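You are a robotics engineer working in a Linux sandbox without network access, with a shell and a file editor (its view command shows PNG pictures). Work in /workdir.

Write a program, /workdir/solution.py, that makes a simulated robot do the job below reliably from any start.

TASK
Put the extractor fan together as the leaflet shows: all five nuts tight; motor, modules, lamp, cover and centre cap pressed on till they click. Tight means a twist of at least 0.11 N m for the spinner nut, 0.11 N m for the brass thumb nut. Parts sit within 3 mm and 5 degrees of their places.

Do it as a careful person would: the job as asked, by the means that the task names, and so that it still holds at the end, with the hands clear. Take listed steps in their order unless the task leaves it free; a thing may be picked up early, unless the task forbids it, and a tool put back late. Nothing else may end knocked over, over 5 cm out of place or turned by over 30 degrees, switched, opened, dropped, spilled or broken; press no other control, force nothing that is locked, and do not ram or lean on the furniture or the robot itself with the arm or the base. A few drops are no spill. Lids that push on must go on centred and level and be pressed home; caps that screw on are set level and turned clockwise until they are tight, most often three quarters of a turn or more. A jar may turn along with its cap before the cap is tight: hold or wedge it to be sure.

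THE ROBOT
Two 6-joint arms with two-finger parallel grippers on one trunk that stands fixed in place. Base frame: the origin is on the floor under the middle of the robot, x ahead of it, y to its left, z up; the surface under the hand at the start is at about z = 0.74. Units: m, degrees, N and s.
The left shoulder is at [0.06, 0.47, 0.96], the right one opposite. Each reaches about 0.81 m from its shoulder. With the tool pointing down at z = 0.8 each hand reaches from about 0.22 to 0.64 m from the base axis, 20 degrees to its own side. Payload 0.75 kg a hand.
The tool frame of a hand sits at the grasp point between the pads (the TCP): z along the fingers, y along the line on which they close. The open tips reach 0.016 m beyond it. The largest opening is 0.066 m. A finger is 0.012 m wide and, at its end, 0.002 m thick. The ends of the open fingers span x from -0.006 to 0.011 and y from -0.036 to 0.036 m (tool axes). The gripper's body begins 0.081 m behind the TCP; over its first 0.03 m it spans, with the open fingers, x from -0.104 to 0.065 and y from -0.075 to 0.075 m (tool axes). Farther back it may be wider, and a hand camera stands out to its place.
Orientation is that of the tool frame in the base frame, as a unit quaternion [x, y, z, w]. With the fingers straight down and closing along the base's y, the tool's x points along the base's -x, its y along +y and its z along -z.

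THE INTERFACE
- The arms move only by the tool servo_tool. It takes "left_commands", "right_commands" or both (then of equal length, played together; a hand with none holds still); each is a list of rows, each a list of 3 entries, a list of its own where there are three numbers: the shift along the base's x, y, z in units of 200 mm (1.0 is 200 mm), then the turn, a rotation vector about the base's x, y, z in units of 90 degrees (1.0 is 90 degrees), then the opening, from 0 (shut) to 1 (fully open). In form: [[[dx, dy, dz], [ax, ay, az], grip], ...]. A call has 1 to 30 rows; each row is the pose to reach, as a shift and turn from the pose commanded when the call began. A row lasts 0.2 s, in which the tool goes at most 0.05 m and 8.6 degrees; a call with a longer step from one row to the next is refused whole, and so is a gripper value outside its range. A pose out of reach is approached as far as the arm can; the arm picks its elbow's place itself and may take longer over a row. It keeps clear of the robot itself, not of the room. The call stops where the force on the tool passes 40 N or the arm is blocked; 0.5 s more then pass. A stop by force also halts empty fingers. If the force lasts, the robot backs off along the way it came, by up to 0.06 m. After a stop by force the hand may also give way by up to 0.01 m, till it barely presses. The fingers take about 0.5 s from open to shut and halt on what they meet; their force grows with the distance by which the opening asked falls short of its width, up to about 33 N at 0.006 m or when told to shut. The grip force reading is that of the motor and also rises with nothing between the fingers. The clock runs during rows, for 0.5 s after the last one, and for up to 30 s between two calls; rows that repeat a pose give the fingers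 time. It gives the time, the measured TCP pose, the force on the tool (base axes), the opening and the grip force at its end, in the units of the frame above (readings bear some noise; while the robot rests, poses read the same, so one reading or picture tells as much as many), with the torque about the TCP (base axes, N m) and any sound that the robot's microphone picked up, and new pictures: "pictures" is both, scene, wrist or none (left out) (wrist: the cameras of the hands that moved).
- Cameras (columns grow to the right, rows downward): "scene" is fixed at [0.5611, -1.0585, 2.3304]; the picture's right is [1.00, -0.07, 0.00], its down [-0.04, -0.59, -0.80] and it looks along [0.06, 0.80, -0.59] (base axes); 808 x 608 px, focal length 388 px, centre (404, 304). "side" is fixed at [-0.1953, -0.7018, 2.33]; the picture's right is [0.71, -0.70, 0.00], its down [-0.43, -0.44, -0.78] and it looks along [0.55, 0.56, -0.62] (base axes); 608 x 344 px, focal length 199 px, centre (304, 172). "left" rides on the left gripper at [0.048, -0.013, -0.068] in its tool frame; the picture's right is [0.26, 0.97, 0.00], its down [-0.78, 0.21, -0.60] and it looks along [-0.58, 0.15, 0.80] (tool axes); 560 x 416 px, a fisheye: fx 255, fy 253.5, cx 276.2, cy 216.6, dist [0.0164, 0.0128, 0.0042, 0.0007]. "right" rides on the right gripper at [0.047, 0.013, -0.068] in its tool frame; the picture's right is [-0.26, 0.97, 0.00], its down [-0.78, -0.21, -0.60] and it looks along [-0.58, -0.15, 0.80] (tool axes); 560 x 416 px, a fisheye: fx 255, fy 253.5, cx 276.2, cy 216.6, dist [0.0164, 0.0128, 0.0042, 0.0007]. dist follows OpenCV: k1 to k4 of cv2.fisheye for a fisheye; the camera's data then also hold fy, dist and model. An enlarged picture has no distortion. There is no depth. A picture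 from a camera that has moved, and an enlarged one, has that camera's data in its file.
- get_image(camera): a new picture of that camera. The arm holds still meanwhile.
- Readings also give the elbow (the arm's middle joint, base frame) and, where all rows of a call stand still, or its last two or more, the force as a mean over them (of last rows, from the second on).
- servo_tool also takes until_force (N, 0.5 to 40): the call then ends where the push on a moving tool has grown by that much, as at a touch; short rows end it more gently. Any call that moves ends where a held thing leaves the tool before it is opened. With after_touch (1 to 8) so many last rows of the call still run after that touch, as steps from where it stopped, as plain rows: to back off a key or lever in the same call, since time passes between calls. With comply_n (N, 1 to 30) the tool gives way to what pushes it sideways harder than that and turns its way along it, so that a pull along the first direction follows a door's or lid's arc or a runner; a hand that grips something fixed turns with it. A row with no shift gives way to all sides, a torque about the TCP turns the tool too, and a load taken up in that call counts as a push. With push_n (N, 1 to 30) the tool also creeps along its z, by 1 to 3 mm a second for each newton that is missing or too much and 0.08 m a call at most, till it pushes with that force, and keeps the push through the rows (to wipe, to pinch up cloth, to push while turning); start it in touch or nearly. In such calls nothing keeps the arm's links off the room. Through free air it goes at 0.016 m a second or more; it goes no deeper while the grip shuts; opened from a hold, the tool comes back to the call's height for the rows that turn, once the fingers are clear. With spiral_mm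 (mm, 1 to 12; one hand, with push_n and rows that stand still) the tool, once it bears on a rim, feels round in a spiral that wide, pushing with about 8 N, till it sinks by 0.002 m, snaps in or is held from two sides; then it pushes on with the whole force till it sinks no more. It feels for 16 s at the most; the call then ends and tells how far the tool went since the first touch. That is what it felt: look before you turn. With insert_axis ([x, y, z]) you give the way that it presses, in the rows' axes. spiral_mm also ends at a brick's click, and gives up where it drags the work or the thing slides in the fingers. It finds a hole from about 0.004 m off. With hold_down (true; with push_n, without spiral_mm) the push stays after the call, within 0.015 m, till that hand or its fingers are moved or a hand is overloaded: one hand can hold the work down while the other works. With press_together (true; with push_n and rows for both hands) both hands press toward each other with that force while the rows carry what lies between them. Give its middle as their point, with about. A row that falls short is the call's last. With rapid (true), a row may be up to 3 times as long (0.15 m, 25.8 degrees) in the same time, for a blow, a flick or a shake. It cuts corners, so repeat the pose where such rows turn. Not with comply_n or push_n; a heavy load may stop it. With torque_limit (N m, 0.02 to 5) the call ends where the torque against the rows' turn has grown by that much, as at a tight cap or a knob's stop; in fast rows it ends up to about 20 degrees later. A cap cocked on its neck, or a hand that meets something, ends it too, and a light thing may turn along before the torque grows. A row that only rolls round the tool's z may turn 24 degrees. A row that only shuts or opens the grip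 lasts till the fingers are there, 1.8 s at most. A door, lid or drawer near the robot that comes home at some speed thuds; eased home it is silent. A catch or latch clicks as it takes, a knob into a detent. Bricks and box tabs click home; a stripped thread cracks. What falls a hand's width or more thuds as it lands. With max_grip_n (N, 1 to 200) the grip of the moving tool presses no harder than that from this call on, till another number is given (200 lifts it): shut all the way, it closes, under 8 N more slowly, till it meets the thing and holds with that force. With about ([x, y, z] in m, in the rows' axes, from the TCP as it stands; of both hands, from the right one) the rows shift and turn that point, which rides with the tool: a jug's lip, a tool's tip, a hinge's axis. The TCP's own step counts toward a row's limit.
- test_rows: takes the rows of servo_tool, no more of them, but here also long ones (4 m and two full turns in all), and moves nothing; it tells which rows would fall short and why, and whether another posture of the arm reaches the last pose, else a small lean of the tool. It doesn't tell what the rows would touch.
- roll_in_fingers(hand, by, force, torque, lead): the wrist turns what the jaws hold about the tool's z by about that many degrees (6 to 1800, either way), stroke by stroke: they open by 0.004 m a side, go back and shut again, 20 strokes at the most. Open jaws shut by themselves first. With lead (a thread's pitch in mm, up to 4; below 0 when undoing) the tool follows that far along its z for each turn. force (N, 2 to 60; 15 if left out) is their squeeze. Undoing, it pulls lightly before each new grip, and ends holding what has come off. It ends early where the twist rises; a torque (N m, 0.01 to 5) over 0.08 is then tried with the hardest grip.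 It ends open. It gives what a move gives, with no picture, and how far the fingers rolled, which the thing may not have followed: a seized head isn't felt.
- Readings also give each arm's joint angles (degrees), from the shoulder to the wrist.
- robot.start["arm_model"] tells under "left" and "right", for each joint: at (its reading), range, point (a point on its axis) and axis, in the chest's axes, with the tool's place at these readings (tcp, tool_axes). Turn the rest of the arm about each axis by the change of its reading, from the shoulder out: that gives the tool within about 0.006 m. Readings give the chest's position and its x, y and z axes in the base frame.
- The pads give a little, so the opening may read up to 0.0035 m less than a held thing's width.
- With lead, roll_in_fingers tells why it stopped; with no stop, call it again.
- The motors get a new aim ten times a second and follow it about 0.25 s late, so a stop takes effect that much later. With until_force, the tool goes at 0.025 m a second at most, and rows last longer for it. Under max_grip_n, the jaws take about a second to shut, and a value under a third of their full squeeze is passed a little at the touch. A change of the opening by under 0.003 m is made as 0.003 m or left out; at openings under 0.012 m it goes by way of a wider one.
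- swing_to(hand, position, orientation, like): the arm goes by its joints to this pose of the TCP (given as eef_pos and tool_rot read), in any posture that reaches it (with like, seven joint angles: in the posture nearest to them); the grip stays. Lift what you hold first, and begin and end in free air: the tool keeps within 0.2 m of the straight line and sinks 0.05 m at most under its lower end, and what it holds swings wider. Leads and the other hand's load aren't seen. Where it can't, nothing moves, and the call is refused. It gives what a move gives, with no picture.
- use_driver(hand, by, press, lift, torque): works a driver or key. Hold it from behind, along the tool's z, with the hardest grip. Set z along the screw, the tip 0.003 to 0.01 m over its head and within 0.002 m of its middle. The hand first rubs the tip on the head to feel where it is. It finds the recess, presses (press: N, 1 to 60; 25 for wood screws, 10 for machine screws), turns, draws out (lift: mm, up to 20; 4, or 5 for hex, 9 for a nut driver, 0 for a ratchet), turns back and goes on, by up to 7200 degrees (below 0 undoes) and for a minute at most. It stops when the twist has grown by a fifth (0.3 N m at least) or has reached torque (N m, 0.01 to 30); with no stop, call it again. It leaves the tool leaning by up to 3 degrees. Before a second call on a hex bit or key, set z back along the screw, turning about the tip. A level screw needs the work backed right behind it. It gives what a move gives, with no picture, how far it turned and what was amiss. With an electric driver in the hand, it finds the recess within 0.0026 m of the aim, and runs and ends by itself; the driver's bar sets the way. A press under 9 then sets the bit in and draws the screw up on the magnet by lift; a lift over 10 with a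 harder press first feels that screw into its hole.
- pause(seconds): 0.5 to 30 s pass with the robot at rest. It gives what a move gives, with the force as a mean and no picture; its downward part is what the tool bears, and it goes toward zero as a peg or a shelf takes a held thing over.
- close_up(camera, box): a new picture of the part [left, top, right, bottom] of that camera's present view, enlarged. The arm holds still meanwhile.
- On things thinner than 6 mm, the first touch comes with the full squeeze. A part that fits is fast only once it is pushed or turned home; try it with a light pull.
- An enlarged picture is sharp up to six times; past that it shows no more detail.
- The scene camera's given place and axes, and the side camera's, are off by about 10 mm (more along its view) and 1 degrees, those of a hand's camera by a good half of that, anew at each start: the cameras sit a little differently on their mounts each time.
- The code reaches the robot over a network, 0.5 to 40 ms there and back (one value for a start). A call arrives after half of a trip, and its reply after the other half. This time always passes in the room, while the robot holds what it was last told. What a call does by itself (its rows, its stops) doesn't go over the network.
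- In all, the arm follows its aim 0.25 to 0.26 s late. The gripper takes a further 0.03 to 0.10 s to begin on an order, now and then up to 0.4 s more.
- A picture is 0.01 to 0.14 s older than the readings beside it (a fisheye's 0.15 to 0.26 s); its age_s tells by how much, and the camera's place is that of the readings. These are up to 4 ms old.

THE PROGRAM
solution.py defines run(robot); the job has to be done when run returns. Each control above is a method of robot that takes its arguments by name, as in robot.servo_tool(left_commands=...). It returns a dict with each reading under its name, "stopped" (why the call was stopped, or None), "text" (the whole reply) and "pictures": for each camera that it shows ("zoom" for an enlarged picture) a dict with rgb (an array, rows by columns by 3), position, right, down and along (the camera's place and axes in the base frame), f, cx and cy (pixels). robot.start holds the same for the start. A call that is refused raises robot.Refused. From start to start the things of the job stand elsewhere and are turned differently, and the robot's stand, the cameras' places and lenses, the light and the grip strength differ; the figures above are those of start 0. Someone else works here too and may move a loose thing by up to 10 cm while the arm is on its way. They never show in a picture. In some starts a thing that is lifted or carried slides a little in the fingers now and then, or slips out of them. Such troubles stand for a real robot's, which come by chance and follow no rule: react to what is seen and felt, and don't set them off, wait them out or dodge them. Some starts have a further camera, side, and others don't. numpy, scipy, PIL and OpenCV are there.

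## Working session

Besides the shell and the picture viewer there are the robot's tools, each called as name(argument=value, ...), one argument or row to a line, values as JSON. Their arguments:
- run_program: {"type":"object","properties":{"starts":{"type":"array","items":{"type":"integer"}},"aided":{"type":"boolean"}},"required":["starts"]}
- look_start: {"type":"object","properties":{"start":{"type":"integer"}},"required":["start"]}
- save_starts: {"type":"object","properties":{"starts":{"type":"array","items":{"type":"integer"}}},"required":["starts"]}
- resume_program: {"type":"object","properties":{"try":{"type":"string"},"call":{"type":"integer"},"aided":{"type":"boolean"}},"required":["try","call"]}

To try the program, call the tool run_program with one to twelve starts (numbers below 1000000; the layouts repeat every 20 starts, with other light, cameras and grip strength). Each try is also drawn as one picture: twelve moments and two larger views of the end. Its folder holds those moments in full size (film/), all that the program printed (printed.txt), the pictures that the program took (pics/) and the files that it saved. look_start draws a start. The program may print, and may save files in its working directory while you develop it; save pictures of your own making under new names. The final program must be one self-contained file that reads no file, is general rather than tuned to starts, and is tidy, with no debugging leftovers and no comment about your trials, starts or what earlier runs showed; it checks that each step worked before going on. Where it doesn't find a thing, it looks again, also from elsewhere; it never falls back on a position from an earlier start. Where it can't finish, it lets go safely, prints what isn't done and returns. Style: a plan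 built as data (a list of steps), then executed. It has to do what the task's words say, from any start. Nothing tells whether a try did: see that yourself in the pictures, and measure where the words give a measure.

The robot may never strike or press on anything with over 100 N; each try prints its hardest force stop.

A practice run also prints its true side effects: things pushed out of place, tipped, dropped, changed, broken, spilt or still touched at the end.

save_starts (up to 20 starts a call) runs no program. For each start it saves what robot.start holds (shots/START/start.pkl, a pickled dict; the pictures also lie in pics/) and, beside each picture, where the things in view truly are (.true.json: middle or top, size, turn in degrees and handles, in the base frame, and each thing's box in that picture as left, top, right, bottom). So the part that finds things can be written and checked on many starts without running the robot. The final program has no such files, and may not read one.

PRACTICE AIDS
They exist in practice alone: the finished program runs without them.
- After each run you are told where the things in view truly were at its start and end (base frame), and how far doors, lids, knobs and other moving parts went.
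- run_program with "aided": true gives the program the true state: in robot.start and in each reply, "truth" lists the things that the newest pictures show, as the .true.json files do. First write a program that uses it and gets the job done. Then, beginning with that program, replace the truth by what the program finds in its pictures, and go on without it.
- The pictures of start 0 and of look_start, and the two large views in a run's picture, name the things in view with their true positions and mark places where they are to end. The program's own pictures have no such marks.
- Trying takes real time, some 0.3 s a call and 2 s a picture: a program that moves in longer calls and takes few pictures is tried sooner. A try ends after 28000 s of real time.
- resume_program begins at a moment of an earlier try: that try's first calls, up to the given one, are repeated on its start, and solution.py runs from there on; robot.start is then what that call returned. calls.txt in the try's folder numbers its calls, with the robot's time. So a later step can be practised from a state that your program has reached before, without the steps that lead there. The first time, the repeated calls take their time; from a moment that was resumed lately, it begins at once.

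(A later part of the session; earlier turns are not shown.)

```bash
cd /workdir; ls; wc -l src/*; cat dev/b.sh; ls runs 2>/dev/null | tail -3
```

```text
__pycache__
dev
pics
runs
shots
solution.py
src
start0
t_list.py
   131 src/s1_geometry.py
   280 src/s2_models.py
    65 src/s2_parts.py
   198 src/s3_vision.py
   210 src/s4_arm.py
   228 src/s5_motion.py
   117 src/s5b_find.py
   308 src/s6_bench.py
   138 src/s7_hands.py
   565 src/s8_fitter.py
    49 src/s9_plan.py
  2289 total
#!/bin/bash
# build: library into dev/lib.py, and solution.py = library + given dev scripts
cd /workdir; cat $(ls src/s*.py | LC_ALL=C sort) > dev/lib.py; cat dev/lib.py "$@" > solution.py; python3 -m py_compile solution.py
054_start56
054_start57
054_start58
```

```bash
cd /workdir; cat src/s8_*
```

```text
# ------------------------------------------------------------------------------------ fitting

@dataclass
class Thread:
    pitch: float
    span: float         # how far above its seat the nut takes the thread
    torque: float       # N m


@dataclass(eq=False)
class Fitting:
    """How one part goes on the housing."""
    kind: Kind
    seat: np.ndarray    # in the housing's frame
    entry: float        # how far above its seat the part first meets what takes it
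    inside: float       # below which height above its seat it has surely found its way in
    clicks: bool = False
    thread: Thread = None
    hover: float = 22.0

    def steepest_grasp(self):
        return (21 if self.clicks or self.kind is GRILLE else 1 if self.thread else 11) * DEG


@dataclass
class Hold:
    """A planned grasp, and the pose in which the part is to be put down again if it cannot go on from there."""
    arm: Arm
    tool: np.ndarray
    width: float
    relay: np.ndarray = None


HARDEST_PRESS = 32.0
RELAY_COST, NO_HANDOVER = 1.2, 7.0
STROKE = 160 * DEG
TORQUE_MET, SLIPPED = "the torque grew", "left the tool"


def off_plate(housings, points):
    """For each pose of the housing, how far each point lies outside its base plate."""
    return length(np.clip(np.abs(apply(inverse(housings), points)[..., :2]) - [108, 80], 0, None))


class Fitter(Bench):
    """Moves the housing and the parts."""

    def __init__(self, robot, fittings):
        super().__init__(robot, [fitting.kind for fitting in fittings])
        self.to_do = list(fittings)
        for arm in self.arms:
            arm.reset_aim()

    def _free_spots(self, terrain):
        """Points on the table and on the mats with level room around them."""
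        spots = lattice(np.arange(self.front() + 28, 560, 20), np.arange(-560, 561, 20), [0.0])
        spots[:, 2] = terrain.height(spots)
        return spots[terrain.level_spots(spots, 38)]

    def _handover_costs(self, housings):
        """For each pose of the housing, the cost of passing a part to the other hand by way of the table."""
        spots = self._free_spots(self.terrain(HOUSING))
        costs = RELAY_COST + sum(reach_costs(arm, spots) for arm in self.arms)
        spots, costs = spots[np.isfinite(costs)], costs[np.isfinite(costs)]
        return np.where(off_plate(housings, spots) > 55, costs, NO_HANDOVER).min(1, initial=NO_HANDOVER)

    def _work_costs(self, housings, fittings):
        """For each pose of the housing, the cost of the fittings; also the part that is best for the first of them."""
        handover, total, chosen = self._handover_costs(housings), 0.0, {}
        for kind in {fitting.kind for fitting in fittings}:
            seats = np.array([fitting.seat for fitting in fittings if fitting.kind is kind])
            points = (housings @ (seats @ move(z=kind.tips + 3))[:, None])[..., :3, 3]
            reach = {arm: reach_costs(arm, points) for arm in self.arms}
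            crowding = np.square(np.clip(apply(inverse(self.leaflet[1]), points)[..., 0] + 220, 0, None) / 50)
            crowding *= self.leaflet[0] is LEAFLET
            crowding += np.square(np.clip(DECK_FRONT + 76 - points[..., 0], 0, None) / 8) * (points[..., 2] < DECK_TOP - 50)
            table = {}
            for part in self.parts:
                if part.kind is kind and not part.done:
                    own = self.holder(part) or part.pose is not None and self.nearest_arm(part.pose[:3, 3])
                    costs = np.min([reach[arm] + handover * (own not in (arm, False)) for arm in self.arms], axis=0)
                    table[part] = np.minimum(costs, 20) + crowding
            orders = list(permutations(table, len(seats)))
            costs = np.array([sum(table[part][index] for index, part in enumerate(order)) for order in orders])
            total, chosen[kind] = total + costs.min(0), orders[costs[:, 0].argmin()][0]
        return total, chosen[fittings[0].kind]

    def bring_housing(self, count=None, shunned=()):
        """Slides the housing to where the arms reach the seats of the next fittings well, and away from shunned poses."""
        for _ in range(5):
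            others = self.terrain(HOUSING)
            poses, distances, way_to = self._slides(others)
            costs = self._work_costs(poses, self.to_do[:count])[0] + distances / 500 + 0.5 * (distances > 0)
            costs += 0.2 * self._work_costs(poses, self.to_do)[0] if count else 0
            costs += sum(6 * likeness(pose, poses) for pose in shunned)
            for part in self.loose():
                costs += 0.6 * np.clip(1 - (off_plate(poses, part.pose[None, :3, 3])[:, 0] - part.kind.core) / 35, 0, 1)
            drag = self._plan_drag(way_to(costs.argmin()), others) if distances[costs.argmin()] else None
            if drag is None:
                return
            self._drag(*drag)

    def _room_for_housing(self, poses, terrain, margin):
        plate = lattice(spread(-108 - margin, 108 + margin, 9), spread(-80 - margin, 80 + margin, 9), [0])
        rim = plate[(np.abs(plate[:, :2]) > [108 + margin - 1, 80 + margin - 1]).any(1)]
        free = (terrain.gap(poses, rim) > -2) & (apply(poses, rim)[..., 0].min(1) > self.front() + margin - 15)
        return free & (off_plate(poses, np.reshape([part.pose[:3, 3] for part in self.loose()], (-1, 3))) > 0).all(1)

    def _slides(self, terrain):
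        """The poses that the housing can be slid to, how far off they are, and a function that gives the way to one."""
        here = on_table(self.housing)
        axes = [np.union1d(np.arange(0, low - now, -15), np.arange(0, high - now, 15)) for now, low, high in
                ((here[0, 3], min(280, here[0, 3] - 1), 520), (here[1, 3], -330, 330))] + [around(36)]
        nodes = lattice(*axes)
        poses = move(nodes[:, 0], nodes[:, 1]) @ here @ turn("z", nodes[:, 2])
        grid = np.arange(len(nodes)).reshape([len(axis) for axis in axes])
        beside = np.array([np.roll(grid, step, (0, 1, 2)).ravel() for step in lattice(*[[-1, 0, 1]] * 3) if step.any()])
        changes = nodes[beside] - nodes
        roomy, free = (self._room_for_housing(poses, terrain, margin) for margin in (12, 1))
        steps = np.hypot(length(changes[..., :2]), 110 * wrapped(changes[..., 2]))
        steps *= np.where(free & (length(changes[..., :2]) < 25), np.where(roomy, 1, 6), np.inf)
        distances = np.where(length(nodes) == 0, 0, np.inf)
        for _ in range(45):
            distances = np.minimum(distances, (distances[beside] + steps).min(0))
        reached = np.flatnonzero(np.isfinite(distances))

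        def way_to(index):
            way = [reached[index]]
            while distances[way[-1]] > 0:
                way.append(beside[(distances[beside[:, way[-1]]] + steps[:, way[-1]]).argmin(), way[-1]])
            x, y, angle = nodes[way[::-1]].T
            way = np.pad(np.repeat(np.c_[x, y, np.unwrap(angle)], 2, axis=0), ((3, 3), (0, 0)), "edge")
            x, y, angle = np.mean([way[k:len(way) - 4 + k] for k in range(5)], axis=0).T
            return move(x, y) @ here @ turn("z", angle)

        return poses[reached], distances[reached], way_to

    def _holds_on_housing(self, arm, terrain):
        """Tool poses in the housing's frame, widths and costs, for holds on the duct's wall or on the cover."""
        cover = next((part for part in self.parts if part.kind is COVER and part.seat is not None), None)
        if cover:
            poses, width = cover.seat @ grasps_of(COVER).poses, COVER.widths[0]
        else:
            angle, side, pitch = lattice(around(18), [-90 * DEG, 90 * DEG], np.arange(-30, 31, 10) * DEG).T
            poses = move(DUCT_X, 0, 50) @ turn("z", angle) @ move(51.65) @ turn("z", side) @ turn("y", pitch) @ DOWN @ inverse(PAD)
            width = 3.5
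        costs = hand_costs(arm, self.housing @ poses, width + GAP_TO_TAKE + 4, terrain)
        costs += lean(DOWN @ poses) + length(poses[:, :2, 3]) / 100
        return poses[np.isfinite(costs)], width, costs[np.isfinite(costs)]

    def _plan_drag(self, way, terrain):
        """The hold by which the housing can best be slid along a way, or along the most of it; None if there is none."""
        options = []
        for arm in self.arms:
            poses, width, costs = self._holds_on_housing(arm, self.terrain())
            for pose, cost in zip(poses, costs):
                tools = way @ pose
                joints = arm.solve(tools)
                steps = strain(joints) + 0.3 * strain(arm.solve(tools @ move(z=-50)))
                steps[1:][np.abs(np.diff(joints, axis=0)).max(1) > 20 * DEG] = np.inf
                steps[terrain.room(tools, 20, wide=True) < 8] = np.inf
                rest = np.arange(len(way))[::-1]
                totals = cost + np.maximum.accumulate(steps) + 3 * (rest > 0) + 0.3 * rest
                if totals.argmin() > 3 and np.isfinite(totals.min()):
                    options.append((totals.min(), (arm, pose, width, way[:totals.argmin() + 1])))
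        return min(options, key=lambda option: option[0])[1] if options else None

    def _drag(self, arm, hold, width, way):
        self.use(arm).grip = WIDEST
        travel(arm, self.housing @ hold @ move(z=-STANDOFF - 20), self.terrain())
        view = self.look(arm, (self.housing @ hold)[:3, 3], 110, without=HOUSING)
        if self.measure_housing(view) and length(self.housing[:3, 3] - way[0, :3, 3]) < 15:
            grab(arm, self.housing @ hold, width)
            try:
                arm.follow(arm.solve(move(z=2) @ way[1:] @ hold))
            finally:
                self.housing = on_table(arm.tool() @ inverse(hold))
                let_go(arm, width + 6)
        arm.grip = WIDEST
        self.find_housing(arm)

    def _seat_costs(self, arm, fitting, holds, widths, terrain):
        """The costs of the hand at a fitting's seat, for each heading of the part and each hold, with those seats."""
        seats = fitting.seat @ (MOTOR if fitting.kind is IMPELLER else fitting.kind).spins
        costs = hand_costs(arm, products(self.housing @ seats, holds), np.tile(widths + GAP_TO_LET_GO, len(seats)), terrain, -1.0)
        return costs.reshape(len(seats), -1), seats

    def _servers(self, fitting):
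        """The arms that get to a fitting's seat, holding the part in any way that will do."""
        grasps, terrain = grasps_of(fitting.kind), self.terrain()
        direct = np.abs(grasps.pitches) < fitting.steepest_grasp()
        return [arm for arm in self.arms
                if np.isfinite(self._seat_costs(arm, fitting, grasps.poses[direct], grasps.widths[direct], terrain)[0]).any()]

    def _plan_hold(self, part, fitting, relays):
        """The best grasp with which a part can go on, else one with which it can be put down in a better way, else None."""
        grasps, terrain = grasps_of(part.kind), self.terrain(part)
        tools = part.pose @ grasps.poses
        families = np.c_[grasps.pitches, grasps.lifts, grasps.widths]
        picks, least, best = [], np.inf, None
        for arm in self.arms:
            costs = hand_costs(arm, tools, grasps.widths + GAP_TO_TAKE, terrain) + 0.4 * (grasps.lifts / 2) ** 4
            costs += 0.5 * effort(arm, tools) + np.square(lean(DOWN @ tools))
            costs += sum(2 * likeness(mishap, tools) for mishap in part.mishaps)
            for family in np.unique(families[np.isfinite(costs)], axis=0):
                index = np.where((families == family).all(1), costs, np.inf).argmin()
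                picks.append((costs[index], arm, index))
            costs += np.where(np.abs(grasps.pitches) < fitting.steepest_grasp(), 1.5 * np.abs(grasps.pitches), np.inf)
            direct = np.argsort(costs)[:min(np.isfinite(costs).sum(), 60)]
            if len(direct):
                costs = costs[direct] + self._seat_costs(arm, fitting, grasps.poses[direct], grasps.widths[direct], terrain)[0].min(0)
                if costs.min() < least:
                    least, best = costs.min(), Hold(arm, tools[direct[costs.argmin()]], grasps.widths[direct[costs.argmin()]])
        detour = RELAY_COST + 2 + 4 * relays
        for rest in part.kind.rests:
            if least < (np.inf if rest else detour):
                break
            servers = self._servers(fitting)
            for pick, arm, index in sorted(picks, key=lambda entry: entry[0]):
                if pick + detour < least:
                    cost, relay = self._plan_relay(arm, servers, fitting, grasps.poses[index], grasps.widths[index], rest, terrain)
                    if cost + pick + detour < least:
                        least, best = cost + pick + detour, Hold(arm, tools[index], grasps.widths[index], relay)
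        return best

    def _plan_relay(self, arm, takers, fitting, hold, width, rest, terrain):
        """The cost and pose of the best way to put a held part down at a lean, so that it can be taken better from there.

        An upright part is to be taken from above by one of the takers, any other by the same hand at a slant that turns it.
        """
        kind = fitting.kind
        below = np.arctan2(hold[1, 2], hold[0, 2])
        attitude = turn("y", rest) @ turn("z", (wrapped(below, np.pi / 2) if kind.symmetry else 0) - below)
        attitude = move(z=-apply(attitude, kind.hull)[:, 2].min()) @ attitude
        if lean(DOWN @ attitude @ hold) > 55 * DEG:
            return np.inf, None
        spots = self._free_spots(terrain)
        middle = kind.middle(attitude)
        frames = products(move(*spots.T), turn("z", around(12)))
        poses = frames @ move(-middle[0], -middle[1]) @ attitude
        onward = frames @ move(z=middle[2] + 2) @ turn("y", 45 * DEG if rest else 0) @ turn("z", [[0], [np.pi]]) @ DOWN @ inverse(PAD)
        seat = (self.housing @ fitting.seat @ move(z=kind.tips + 3))[:3, 3]
        cramped = terrain.gap(poses, kind.hull, wide=True) < -1 if kind.radius > 25 else False
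        best = (np.inf, None)
        for taker in [arm] if rest else takers:
            costs = strain(taker.solve(onward)).min(0) + 0.3 * effort(arm, poses @ hold) + np.square(lean(DOWN @ attitude @ hold))
            costs += np.repeat(reach_costs(taker, spots) + length(spots - seat) / 500, 12)
            costs += np.where(cramped, np.inf, 0 if rest else min(reach_costs(taker, seat), 9))
            order = np.argsort(costs)[:min(np.isfinite(costs).sum(), 400)]
            costs = costs[order] + hand_costs(arm, poses[order] @ hold, width + GAP_TO_LET_GO, terrain)
            costs += np.min([hand_costs(taker, tools[order], kind.widths[0] + GAP_TO_TAKE, terrain) for tools in onward], axis=0)
            if len(order) and costs.min() < best[0]:
                best = (costs.min(), poses[order[costs.argmin()]])
        return best

    def _take(self, part, fitting):
        """Gets a part into a hand that can put it on, by way of the table if it must be turned or passed across."""
        looks, relays, inspected = 0, 0, False
        for _ in range(24):
            if part.lost:
< truncated lines 261-268 >
...    self.inspect(part)
                inspected = True
                continue
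            if hold is None:
                self.doubt(part)
                raise Stuck(f"no hand can take the {part.kind.name}")
            if hold.relay is not None and relays > 3:
                break
            arm = self.use(hold.arm)
            away = inverse(hold.tool @ move(z=-STANDOFF)) @ arm.tool()
            try:
                if not looks or length(away[:3, 3]) > 14 or length(to_vector(away)[3:]) > (12 if looks < 3 else 25) * DEG:
                    arm.grip, looks = WIDEST, looks + 1
                    travel(arm, hold.tool @ move(z=-STANDOFF), self.terrain())
                    self.measure_loose(arm, part)
                    continue
                grab(arm, hold.tool, hold.width)
            except Trouble:
                part.mishaps += (hold.tool,)
                raise
            x, _, z = (inverse(arm.tool()) @ hold.tool @ PAD)[:3, 3] - PAD[:3, 3]
            arm.load = (part, move(x, 0, z) @ inverse(hold.tool) @ part.pose)
            if hold.relay is None:
                return arm
            self._put_down(arm, hold.relay)
            looks, relays, inspected = 0, relays + 1, True
        raise Stuck(f"the {part.kind.name} could not be taken")

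    def _carry(self, arm, goal):
        """Takes the held part to a tool pose."""
        width = arm.width()
        travel(arm, goal, self.terrain())
        if arm.width() < width - 4:
            raise Trouble(f"the {arm.load[0].kind.name} slipped out")

    def _put_down(self, arm, pose):
        part, held = arm.load
        goal = pose @ inverse(held)
        self._carry(arm, move(z=16) @ goal)
        glide(arm, move(z=5) @ goal, 5.0)
        descend(arm, goal, PAD, arm.touch_force() - 1, 2.0)
        part.pose = move(*(arm.tool() @ held - pose)[:2, 3]) @ pose
        let_go(arm, arm.width() + 2)

    def _put_aside(self, arm, fitting):
        """Puts the held part down on a free spot."""
        part, held = arm.load
        for rest in part.kind.rests:
            _, pose = self._plan_relay(arm, self.arms, fitting, inverse(held), arm.width(), rest, self.terrain())
            if pose is not None:
                return self._put_down(arm, pose)
        raise Trouble(f"there is no room to put the {part.kind.name} down")

    def _offer(self, arm, fitting):
        """Brings the held part over its seat and measures both there. Returns the seat, turned as the part will go in."""
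        for _ in range(4):
            hold = inverse(arm.load[1])
            costs, seats = self._seat_costs(arm, fitting, hold[None], np.array([arm.width()]), self.terrain())
            tools = move(z=fitting.entry + fitting.hover) @ self.housing @ seats @ hold
            costs = costs[:, 0] + effort(arm, tools)
            if fitting.thread:
                costs += 3 * (arm.solve(tools)[:, 5] + STROKE)
            if np.isinf(costs.min()):
                self._put_aside(arm, fitting)
                raise Trouble(f"the {arm.name} hand cannot put the {fitting.kind.name} on as it holds it")
            seat = seats[costs.argmin()]
            self._carry(arm, tools[costs.argmin()])
            if not self.measure_held(arm):
                self.find_housing(arm)
            elif length((inverse(self.housing @ seat) @ arm.tool() @ arm.load[1])[:2, 3]) < 9:
                break
        else:
            raise Trouble("the housing was not seen under the part")
        held = arm.load[1]
        if fitting.thread and (length(fitting.kind.middle(held)[:2] - [0.7, 0]) > 2.7 or lean(DOWN @ held) > 7 * DEG
                               or not 0.5 < held[2, 3] - FINGERTIP < 8):
            self._put_aside(arm, fitting)
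            raise Trouble(f"the {fitting.kind.name} was not straight in the fingers")
        if fitting.thread:
            arm.load = (arm.load[0], move(*fitting.kind.middle(held)) @ DOWN @ turn("z", heading(DOWN @ held))
                        @ move(z=-fitting.kind.waist))
        if fitting.kind.symmetry in (0, IMPELLER.symmetry):
            seat = seat @ turn("z", heading(inverse(self.housing @ seat) @ arm.tool() @ arm.load[1]))
        return seat

    def _height(self, arm, seat):
        """How far the held part is above its seat."""
        return (inverse(self.housing @ seat) @ arm.tool() @ arm.load[1])[2, 3]

    def _insert(self, arm, fitting, seat):
        """Lowers the held part into what takes it, feeling for the way in if it stops at the entry."""
        held = arm.load[1]
        goal = self.housing @ seat @ inverse(held)
        glide(arm, move(z=fitting.entry + 11) @ goal, 5.0)
        force = arm.touch_force()
        settle(arm, move(z=fitting.entry + 0.5) @ goal, held, 0.7, 2.5)
        descend(arm, move(z=max(fitting.entry - 12, 0)) @ goal, held, force, 2.0)
        for spirals_left in (2, 1, 0):
            if fitting.inside < self._height(arm, seat) < fitting.entry - 3:
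                descend(arm, goal, held, force, 7.0)
            if self._height(arm, seat) < fitting.inside or not spirals_left:
                return
            arm.feel_round(8, 3)

    def _press(self, arm):
        """Presses harder and harder until there is a click; tells whether there was."""
        clicks = self.link.clicks
        for _ in range(16):
            if self.link.clicks > clicks or arm.push() > HARDEST_PRESS:
                break
            arm.bear_down(3.0)
        return self.link.clicks > clicks

    def _press_with_tips(self, arm, part):
        """Presses a part that sits in its place with the fingertips; tells whether it clicked."""
        kind = part.kind
        arm.grip = float(np.clip(kind.widths[0] - 8, 6, 24))
        top = kind.shape.skin[length(kind.shape.skin[:, :2]) > arm.grip / 2, 2].max()
        tip = move(3, 0, FINGERTIP)
        poses = self.housing @ part.seat @ move(z=top) @ turn("z", around(4 if kind.symmetry else 12)) @ DOWN @ inverse(tip)
        costs = effort(arm, poses)
        if np.isinf(costs.min()):
            raise Trouble(f"the {arm.name} hand cannot press the {kind.name}")
        goal, clicks = poses[costs.argmin()], self.link.clicks
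        travel(arm, move(z=30) @ goal, self.terrain())
        glide(arm, move(z=12) @ goal, 5.0)
        descend(arm, goal, tip, arm.touch_force(), 3.0)
        self._press(arm)
        glide(arm, move(z=50) @ arm.tool())
        return self.link.clicks > clicks

    def _regrip(self, arm, fitting, height, inset):
        """Opens the fingers around a nut on its thread, winds the hand back, and grips it inset from the roll axis."""
        def goal():
            pose = self.housing @ fitting.seat @ move(z=height + fitting.kind.tips + 3) @ DOWN
            return pose @ turn("z", heading(inverse(pose) @ arm.tool())) @ inverse(PAD @ move(inset))

        width = fitting.kind.widths[0]
        if arm.width() < width + 3:
            arm.relax()
            arm.set_grip(width + GAP_TO_LET_GO, rest=0)
        centre(arm, goal(), 3.0)
        arm.roll(-STROKE)
        self.measure_housing(self.look(arm, goal()[:3, 3], 75, without=HOUSING), pivot=fitting.seat)
        centre(arm, goal(), 1.3)
        arm.set_grip(width - 8, rest=1)
        if not grips(arm, width):
            raise Trouble(f"the {fitting.kind.name} was not there to be gripped again")

    @staticmethod
    def _twist(arm, angle, step, torque):
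        """Turns the hand to an angle while it bears down, which keeps the housing from turning along; gives the stop."""
        arm.relax(push=11)
        try:
            arm.roll(angle, step, torque)
        except Trouble as trouble:
            for stop in (TORQUE_MET, SLIPPED):
                if stop in str(trouble):
                    return stop
            raise
        return None

    def _screw(self, arm, fitting, part, height):
        """Turns the nut between the fingers down from a height, stroke by stroke and then tight, and lets it go."""
        thread, snug = fitting.thread, height < 1
        for stroke in range(1, int(height / thread.pitch) + 12):
            if not arm.load:
                self._regrip(arm, fitting, height, 3.0 if snug else 1.5)
            if snug:
                stop = self._twist(arm, arm.aim[5] + 48 * DEG, 8 * DEG, thread.torque)
                if stop is TORQUE_MET:
                    return let_go(arm, fitting.kind.widths[0] + 2)
                snug = stop is SLIPPED
            else:
                snug = self._twist(arm, STROKE, None, 0.08) is not None
                height = max(height - thread.pitch * STROKE / np.pi, 0)
            if arm.load and self._height(arm, fitting.seat) > fitting.inside:
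                if snug or stroke > 2:
                    raise Trouble(f"the {fitting.kind.name} did not take the thread")
                arm.roll(-STROKE)
                height = thread.span
                continue
            arm.load, part.seat = None, fitting.seat
        raise Trouble(f"the {fitting.kind.name} did not get tight")

    def _put_on(self, arm, fitting, part):
        """Puts the held part on and lets it go; tells whether it clicked home or got tight."""
        seat, clicks = self._offer(arm, fitting), self.link.clicks
        self._insert(arm, fitting, seat)
        if fitting.thread:
            if self._height(arm, seat) < 1.5:
                self._put_aside(arm, fitting)
                part.pose = part.kind.flipped(part.pose)
                raise Trouble(f"the {fitting.kind.name} slid over the thread, so it is the wrong way up")
            self.housing = move(*0.7 * (arm.tool() @ arm.load[1] - self.housing @ seat)[:2, 3]) @ self.housing
            self._screw(arm, fitting, part, fitting.thread.span)
            return True
        clicked = fitting.clicks and (self.link.clicks > clicks or self._press(arm))
        if not clicked and self._height(arm, seat) > fitting.inside + (0 if fitting.clicks else 1):
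            raise Trouble(f"the {fitting.kind.name} did not go in")
        part.seat = seat
        let_go(arm, fitting.kind.widths[0] if fitting.kind is not TIMER else 0)
        return clicked

    def _see_seated(self, fitting, part, arm):
        """The arm that looked, and the pose on the housing of a part that was let go there: None if it is not there or askew."""
        for bearing in (None, 30, -30):
            if bearing is not None:
                arm = self.use(min(self.arms, key=lambda arm: min(reach_costs(arm, (self.housing @ part.seat)[:3, 3]), 99)))
                arm.grip = WIDEST
                self.find_housing(arm)
                go_to_view(arm, self.terrain(), part.kind.middle(self.housing @ part.seat), 140 + part.kind.radius, bearing, 22)
            elif arm is None:
                continue
            pose = self.measure_seated(arm, part, fitting.entry)
            if pose is not None and length((pose - part.seat)[:2, 3]) < 2.8 and lean(pose) < 8 * DEG:
                return arm, pose
        return arm, None

    def fit_part(self, fitting):
        """Carries out a fitting and makes sure that it worked, trying again in whatever way is called for."""
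        part = self._work_costs(self.housing[None], [other for other in self.to_do if other.kind is fitting.kind])[1]
        shunned = []
        for attempt in range(8):
            try:
                if attempt % 3 == 2 and self.holder(part):
                    self._put_aside(self.holder(part), fitting)
                self._try_fitting(fitting, part, shunned)
                self.to_do.remove(fitting)
                part.done = True
                return
            except Trouble as trouble:
                print(f"{fitting.kind.name}: {trouble}; trying again")
                shunned += [self.housing] * (isinstance(trouble, Stuck) or attempt == 4)
                self._recover(fitting)
        raise Trouble(f"the {fitting.kind.name} could not be fitted")

    def _try_fitting(self, fitting, part, shunned):
        arm, fast = None, False
        if part.seat is None:
            if not self.holder(part):
                if shunned or self._work_costs(self.housing[None], [fitting])[0][0] > 4:
                    self.bring_housing(1, shunned)
                if not self._servers(fitting):
                    raise Stuck(f"no hand gets to the place of the {fitting.kind.name}")
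            arm = self.holder(part) or self._take(part, fitting)
            fast = self._put_on(arm, fitting, part)
            if fast and fitting.clicks:
                return
        for _ in range(3):
            arm, pose = self._see_seated(fitting, part, arm)
            height = np.inf if pose is None else pose[2, 3] - part.seat[2, 3]
            if height > fitting.inside + 0.3:
                part.pose, part.lost, part.seat = self.housing @ (part.seat if pose is None else pose), pose is None, None
                raise Trouble(f"the {fitting.kind.name} is not in its place")
            if height < 2.0 and fast or not (fitting.clicks or fitting.thread):
                return
            if fitting.clicks:
                if self._press_with_tips(arm, part):
                    return
            else:
                poses = self.housing @ part.seat @ move(z=max(height, 0) + part.kind.tips + 3) @ MOTOR.spins @ DOWN @ inverse(PAD)
                goal = poses[np.abs(arm.solve(poses)[:, 5] + STROKE - 15 * DEG).argmin()]
                travel(arm, goal @ move(z=-STANDOFF), self.terrain())
                approach(arm, goal, part.kind.widths[0])
                self._screw(arm, fitting, part, max(height, 0))
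            fast = True
        raise Trouble(f"the {fitting.kind.name} does not go all the way home")

    def _recover(self, fitting):
        """Gets the hands free after a trouble; a part that has left the fingers is looked for at its seat or below."""
        for arm in self.arms:
            if arm.load and arm.width() < 0.5 * min(filter(None, arm.load[0].kind.widths)):
                part, held = arm.load
                arm.load, part.pose = None, arm.tool() @ held
                if length((part.pose - self.housing @ fitting.seat)[:2, 3]) < 12:
                    part.seat = fitting.seat @ turn("z", heading(inverse(self.housing) @ part.pose))
                else:
                    part.lost = True
            if arm.tool()[2, 3] > TABLE + 170:
                continue
            try:
                if arm.load:
                    glide(arm, move(z=30) @ arm.tool())
                else:
                    let_go(arm, arm.width() + 2)
            except Trouble as trouble:
                print(f"while getting clear: {trouble}")

    def clear_hands(self):
        """Puts down what is still held and takes both hands away."""
        for arm in self.arms:
            if arm.load:
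                self._put_aside(self.use(arm), next(fitting for fitting in self.to_do if fitting.kind is arm.load[0].kind))
        for arm in self.arms:
            park(arm, self.high_terrain())
```

```bash
cd /workdir; sed -n 255,272p src/s8_*; echo -------; cat src/s6_*
```

```text
    def _take(self, part, fitting):
        """Gets a part into a hand that can put it on, by way of the table if it must be turned or passed across."""
        looks, relays, inspected = 0, 0, False
        for _ in range(24):
            if part.lost:
                self.find_parts()
                looks, inspected = 0, False
                if part.lost:
                    raise Trouble(f"the {part.kind.name} was not found")
            end_unknown = part.kind.mark and part.lying() and not inspected
            hold = None if end_unknown else self._plan_hold(part, fitting, relays)
            if hold is None and not inspected:
                self.inspect(part)
                inspected = True
                continue
            if hold is None:
                self.doubt(part)
-------
# ------------------------------------------------------------------------------------- bench

@dataclass(eq=False)
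class Part:
    kind: Kind
    pose: np.ndarray = None     # where it was last seen or held
    lost: bool = True
    seat: np.ndarray = None     # its pose in the housing's frame once it has been let go there
    done: bool = False
    mishaps: tuple = ()         # tool poses from which taking it has failed

    def lying(self):
        return bool(abs(lean(self.pose) - LYING) < 35 * DEG)


PART_SURE, PART_SEEN, PART_THERE = 0.56, 0.36, 0.3
CALIBRATION_VIEWS = ((260, 0, 25, 0), (230, 50, 35, -50), (230, -50, 35, 60), (200, 0, 12, 100), (300, 0, 45, -20),
                     (220, 0, 15, -100))


class Bench:
    """The table as the robot knows it, and the looking that keeps this up to date."""

    def __init__(self, robot, kinds):
        self.link = Link(robot)
        self.arms = [Arm(self.link, name) for name in ("left", "right")]
        self.housing = None
        self.leaflet = (ROOM_FOR_LEAFLET, move(z=TABLE))
        self.boards = {}
        self.parts = [Part(kind) for kind in kinds]
        self.decoys = []        # kinds and places at which a part was believed to be, but could not be had

    def holder(self, part):
        return next((arm for arm in self.arms if arm.load and arm.load[0] is part), None)

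    def loose(self):
        return [part for part in self.parts if not part.lost and part.seat is None and not self.holder(part)]

    def places(self):
        """Kinds and poses of the parts that a lost one must not be confused with."""
        return ([(part.kind, part.pose) for part in self.loose()]
                + [(NUT, self.housing @ part.seat) for part in self.parts if part.kind is NUT and part.seat is not None])

    def front(self):
        """The x up to which the table is known to reach."""
        return min(pose[0, 3] for pose in self.boards.values()) - 170

    def footing(self):
        """The housing's pose, put flat on the table unless it clearly rests on something."""
        return self.housing if lean(self.housing) > 1.2 * DEG else on_table(self.housing)

    def assembly(self, without=None):
        """The shape of the housing with what has been put on it."""
        shape = Shape(HOUSING.spacing)
        shape.add(HOUSING, np.eye(4), edged=True)
        for part in self.parts:
            if part.seat is not None and part is not without:
                shape.add(part.kind.shape, part.seat, edged=part.kind in (GRILLE, COVER))
        return shape

    def things(self, without=None):
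        """Shapes and poses of what stands on the table, without a part, the HOUSING or the LEAFLET."""
        things = [(BOARD, on_table(pose)) for pose in self.boards.values()] + [self.leaflet] * (without is not LEAFLET)
        things += [(part.kind.shape, part.pose) for part in self.loose() if part is not without]
        if self.housing is not None and without is not HOUSING:
            things.append((self.assembly(without), self.footing()))
        return things

    def terrain(self, without=None):
        return Terrain(self.things(without))

    def high_terrain(self):
        """The terrain with room for things that may be anywhere."""
        return Terrain(self.things() + [(ROOM_FOR_PARTS, move(z=TABLE))])

    def use(self, arm):
        """Gets the other arm out of the way."""
        park(self.arms[arm is self.arms[0]], self.high_terrain())
        return arm

    def nearest_arm(self, point):
        return min(self.arms, key=lambda arm: length(arm.shoulder[:3, 3] - point))

    def look(self, arm, point, radius, without=None):
        """A view in which the known things, but for one, count as blocking the sight."""
        view = arm.look(point, radius)
        view.screens += [(shape, pose) for shape, pose in self.things(without)
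                         if shape not in (BOARD, ROOM_FOR_LEAFLET) and length(pose[:3, 3] - point) < radius + 260]
        if arm.load and arm.load[0] is not without:
            view.screens.append((arm.load[0].kind.shape, arm.tool() @ arm.load[1]))
        return view

    def calibrate(self, side):
        """Measures an arm's errors on its fingers and on the housing; the second arm takes on the first one's frame."""
        arm, terrain = self.use(self.arms[side]), self.high_terrain()
        fingers = {}
        for bearing, aside in ((0, 0), (25, 70), (-25, -70), (0, 0)):
            centre = np.array([440, aside, TABLE]) if self.housing is None else self.housing[:3, 3]
            go_to_view(arm, terrain, centre + [0, 0, 30], 400, bearing, 20, 0)
            for opening in (24, WIDEST):
                sight = fingers.get(opening) or sight_fingers(arm, opening, 5 if fingers else 16)
                if sight:
                    fingers[opening] = sight
                    calibrate(arm, list(fingers.values()), [])
            arm.set_grip(WIDEST, rest=0)
            sights = self._sight_housing(arm, terrain, centre, list(fingers.values())) if fingers else []
            if len(sights) < 5:
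                continue
            housing, misfits = calibrate(arm, list(fingers.values()), sights)
            if (misfits > 25).sum() > 1:
                continue
            if self.housing is not None:
                gap = inverse(self.housing) @ housing
                if length(gap[:3, 3]) < 40 and abs(heading(gap)) < 4 * DEG:
                    housing, _ = calibrate(arm, list(fingers.values()), sights, self.housing)
            self.housing = housing
            return
        raise Trouble("the housing was not seen well enough")

    @staticmethod
    def _sight_housing(arm, terrain, centre, fingers):
        """Matches the housing from several sides, calibrating along the way."""
        view = arm.look(centre + [0, 0, 30], 250)
        match = search_housing(view, HOUSING, centre, 130)
        if match.score < HOUSING_SEEN - 0.08:
            return []
        sights = [(arm.joints(), in_camera(view, match))]
        for place in CALIBRATION_VIEWS:
            housing, _ = calibrate(arm, fingers, sights)
            go_to_view(arm, terrain, housing[:3, 3] + [0, 0, 30], *place)
            view = arm.look(housing[:3, 3] + [0, 0, 30], 135)
            match = refind_housing(view, HOUSING, housing, 25)
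            if match.score < HOUSING_SEEN:
                match = search_housing(view, HOUSING, housing[:3, 3], 95)
            if match.score > HOUSING_SEEN:
                sights.append((arm.joints(), in_camera(view, match)))
        return sights

    def find_leaflet(self):
        """Finds the leaflet's stand; failing that, room is left for it all along the back of the table."""
        arm = self.use(self.arms[0])
        point = np.array([700, self.housing[1, 3] + 30, TABLE + 100])
        for bearing, roll in ((-45, 45), (-60, 0), (-30, -30)):
            go_to_view(arm, self.high_terrain(), point, 440, bearing, 50, roll)
            view = arm.look(point, 320).without_print()
            match = search_flat(view, LEAFLET, point + [30, 0, 0], 190, np.arange(-20, 21, 4) * DEG)
            if match.score > 0.4:
                self.leaflet = (LEAFLET, on_table(match.pose))
                return

    def find_board(self, side):
        """Finds the board on an arm's side, and takes its mat as the camera's measure of colour."""
        arm = self.use(self.arms[side])
        point = np.array([420, 0.8 * self.housing[1, 3] + 330 * arm.side, TABLE + BOARD_THICKNESS])
        for bearing, slant in ((0, 10), (40, 25), (-40, 25), (90, 15)):
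            go_to_view(arm, self.high_terrain(), point, 400, bearing, slant)
            view = arm.look(point, 300)
            match = search_flat(view, BOARD, point, 160, around(45, np.pi))
            if match.score > 0.33:
                self.boards[side] = match.pose
                mat = apply(match.pose, lattice(spread(-120, 120, 8), spread(-120, 120, 8), [BOARD_THICKNESS]))
                arm.neutral = arm.neutral + np.median(view.sample(view.tones(), mat[view.shows(mat)]), axis=0)
                return
        raise Trouble(f"the {arm.name} board was not found")

    def find_housing(self, arm):
        """Measures the housing again from some way off, wherever it is by now."""
        self.use(arm)
        shape, centre = self.assembly(), self.housing[:3, 3] + [0, 0, 30]
        for distance, bearing, radius in ((240, 0, 150), (330, 35, 240), (330, -35, 240), (420, 0, 320)):
            go_to_view(arm, self.high_terrain(), centre, distance, bearing, 25)
            view = self.look(arm, centre, radius, without=HOUSING)
            match = refind_housing(view, shape, self.housing, 25, (self.footing(), FLAT))
            if match.score < HOUSING_SEEN:
                match = search_housing(view, shape, centre, radius - 55)
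            if match.score > HOUSING_SEEN - 0.04:
                self.housing = match.pose
                return
        raise Trouble("the housing was not found again")

    def find_parts(self):
        """Looks at one stretch of the table after another until the lost parts are found."""
        wanted = [part for part in self.parts if part.lost]
        xs, ys = np.arange(self.front() - 10, 670, 10.0), np.arange(-680, 681, 10.0)
        points = lattice(xs, ys, [TABLE + 15])
        interest = self._interest(points, wanted).astype(np.float32)
        ground, terrain = self.terrain(LEAFLET), self.high_terrain()
        candidates, scores, arm = [], {}, None
        for count in range(22):
            worth = cv2.GaussianBlur(interest.reshape(len(xs), len(ys)), (0, 0), 5, borderType=cv2.BORDER_CONSTANT).ravel()
            point = points[(worth * (np.where(points[:, 1] * arm.side > 0, 1, 0.2) if arm else 1)).argmax()]
            arm = self.use(self.nearest_arm(point))
            arm.grip = WIDEST
            go_to_view(arm, terrain, point, 280, (0, 40, -40)[count % 3] * (count > 7 or len(wanted) < 3), 18)
            view = self.look(arm, point, 155)
            kinds = {part.kind for part in wanted if scores.get(part, 0) <= PART_SURE + 0.1}
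            zone = ((max(xs[0], point[0] - 230), point[0] + 230), (point[1] - 230, point[1] + 230))
            known = self.places() + [(part.kind, part.pose) for part in wanted if scores.get(part, 0) > PART_SURE + 0.1]
            candidates += spot(view, sorted(kinds, key=lambda kind: kind.name), ground, zone, known)
            shown = view.shows(points).reshape(len(xs), len(ys)).astype(np.uint8)
            interest *= 1 - 0.9 * cv2.erode(shown, np.ones((5, 5))).ravel()
            interest *= 1 - 0.5 * np.exp(-np.square(length(points - point) / 50))
            scores = self._assign(wanted, candidates)
            if min(scores.values()) > max(PART_SURE - 0.02 * max(count - 3 - len(wanted) // 2, 0), PART_SEEN):
                break
        for part in wanted:
            part.lost = not scores[part]

    def _interest(self, points, wanted):
        """How likely it is that a wanted part lies at each point."""
        interest = np.full(len(points), 0.01)
        for part in wanted:
            if part.pose is not None:
                interest += np.exp(-0.5 * np.square(length(points[:, :2] - part.pose[:2, 3]) / 75))
        for board in self.boards.values():
            beyond = (np.abs(apply(inverse(board), points)[:, :2]) - [135, 150]).max(1)
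            interest += np.clip((75 - beyond) / 40, 0, 1) * (1 if any(part.pose is None for part in wanted) else 0.3)
        return interest

    def _assign(self, wanted, candidates):
        """Gives each wanted part the best candidate that overlaps nothing surer; returns the scores."""
        def worth(entry):
            kind, middle = entry[0], entry[0].middle(entry[1].pose)
            on_housing = (np.abs(inverse(self.housing) @ np.r_[middle, 1])[:2] < [108, 80]).all()
            flaws = int(on_housing) + int(middle[0] < self.front() + 10) + self._doubts(kind, middle)
            return entry[1].score * 0.75 ** flaws

        taken = self.places()
        scores = dict.fromkeys(wanted, 0.0)
        for kind, match in sorted(candidates, key=worth, reverse=True):
            part = next((part for part in wanted if part.kind is kind and not scores[part]), None)
            apart = all(length((kind.middle(match.pose) - other.middle(pose))[:2]) > 0.85 * (kind.core + other.core)
                        for other, pose in taken)
            if part and apart and match.score >= PART_SEEN:
                scores[part], part.pose = worth((kind, match)), tidied(kind, match.pose)
                taken.append((kind, match.pose))
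        return scores

    def _doubts(self, kind, point):
        return sum(other is kind and length(point - place) < 15 for other, place in self.decoys)

    def doubt(self, part):
        """Has a part looked for anew, with less trust in what was taken for it."""
        part.lost = True
        self.decoys.append((part.kind, part.kind.middle(part.pose)))

    def measure_loose(self, arm, part):
        """Measures a loose part from close by. It is lost if it is not there; a poor likeness does once nothing better is found."""
        kind, middle = part.kind, part.kind.middle(part.pose)
        view = self.look(arm, middle, kind.radius + 24, without=part)
        match = examine(view, kind, [part.pose[None]] + resting_poses(kind, middle, self.terrain(part)), 15, part.pose)
        if match.score < max(PART_THERE, (0.48 if kind is NUT else PART_SEEN) - 0.07 * self._doubts(kind, middle)):
            self.doubt(part)
        else:
            part.pose = tidied(kind, match.pose)

    def inspect(self, part):
        """Goes to look at a loose part from close by: at a lying one from its nearer end, to tell which end is its top."""
        middle = part.kind.middle(part.pose)
        arm = self.use(self.nearest_arm(middle))
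        arm.grip = WIDEST
        bearing = np.arctan2(*part.pose[1::-1, 2]) - np.arctan2(*(arm.shoulder[:3, 3] - middle)[1::-1])
        for place in [(135, wrapped(bearing, np.pi) / DEG, 50)] * part.lying() + [(160, 0, 25), (240, 0, 30)]:
            try:
                go_to_view(arm, self.terrain(), middle, *place)
            except Trouble:
                continue
            return self.measure_loose(arm, part)
        self.doubt(part)

    def measure_held(self, arm):
        """Measures the part in the fingers, and the housing under it; tells whether the housing was where expected."""
        part, held = arm.load
        kind, tool = part.kind, arm.tool()
        view = self.look(arm, (tool @ held)[:3, 3], max(65, kind.radius + 15), without=HOUSING)
        view.screens.pop()
        poses = tool @ PAD @ turn("y", np.arange(-14, 15, 7) * DEG) @ inverse(PAD) @ held
        offsets = lattice(spread(-8, 8, 0.8), [-0.8, 0, 0.8], spread(-8, 8, 0.8)) @ tool[:3, :3].T
        found = sweep(view, kind.shape, poses, offsets, 0.8, 8, peaks=3, screened=True)
        matches = [fit([view], kind.shape, pose, 1.5, (pose, [2, 2, 2, 0.03, 0.03, 0.05])) for pose in [tool @ held] + found]
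        match = max(matches, key=lambda match: match.score + 0.03 * (match is matches[0]))
        if match.score > 0.3:
            arm.load = (part, inverse(tool) @ match.pose)
        view.screens.append((kind.shape, tool @ arm.load[1]))
        return self.measure_housing(view)

    def measure_housing(self, view, without=None, pivot=None):
        """Measures the housing close to where it was; tells whether it was there."""
        match = refind_housing(view, self.assembly(without), self.housing, 12, (self.footing(), FLAT), pivot)
        if match.score > HOUSING_THERE:
            self.housing = match.pose
        return match.score > HOUSING_THERE

    def measure_seated(self, arm, part, reach):
        """The pose in the housing's frame of a part that is up to reach above its seat, or None if it is not seen there."""
        kind = part.kind
        view = self.look(arm, kind.middle(self.housing @ part.seat), max(65, kind.radius + 15), without=HOUSING)
        view.screens.append((kind.shape, self.housing @ part.seat))
        if not self.measure_housing(view, part, part.seat if kind in (NUT, SPINNER) else None):
            return None
        view.screens[-1] = (self.assembly(part), self.housing)
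        poses = self.housing @ part.seat @ turn("z", around(12, 72 * DEG) if kind is IMPELLER else [0])
        found = sweep(view, kind.shape, poses, disc(1, 1, np.arange(-2, reach + 2)), 1.0, 3, peaks=3, screened=True)
        match = max((rate(view, kind, fit([view], kind.shape, pose, 2.0, (pose, [0.2, 0.2, 9, 0.02, 0.02, 1])), False)
                     for pose in [poses[0]] + found), key=lambda match: match.score)
        return inverse(self.housing) @ match.pose if match.score > PART_SEEN else None
```

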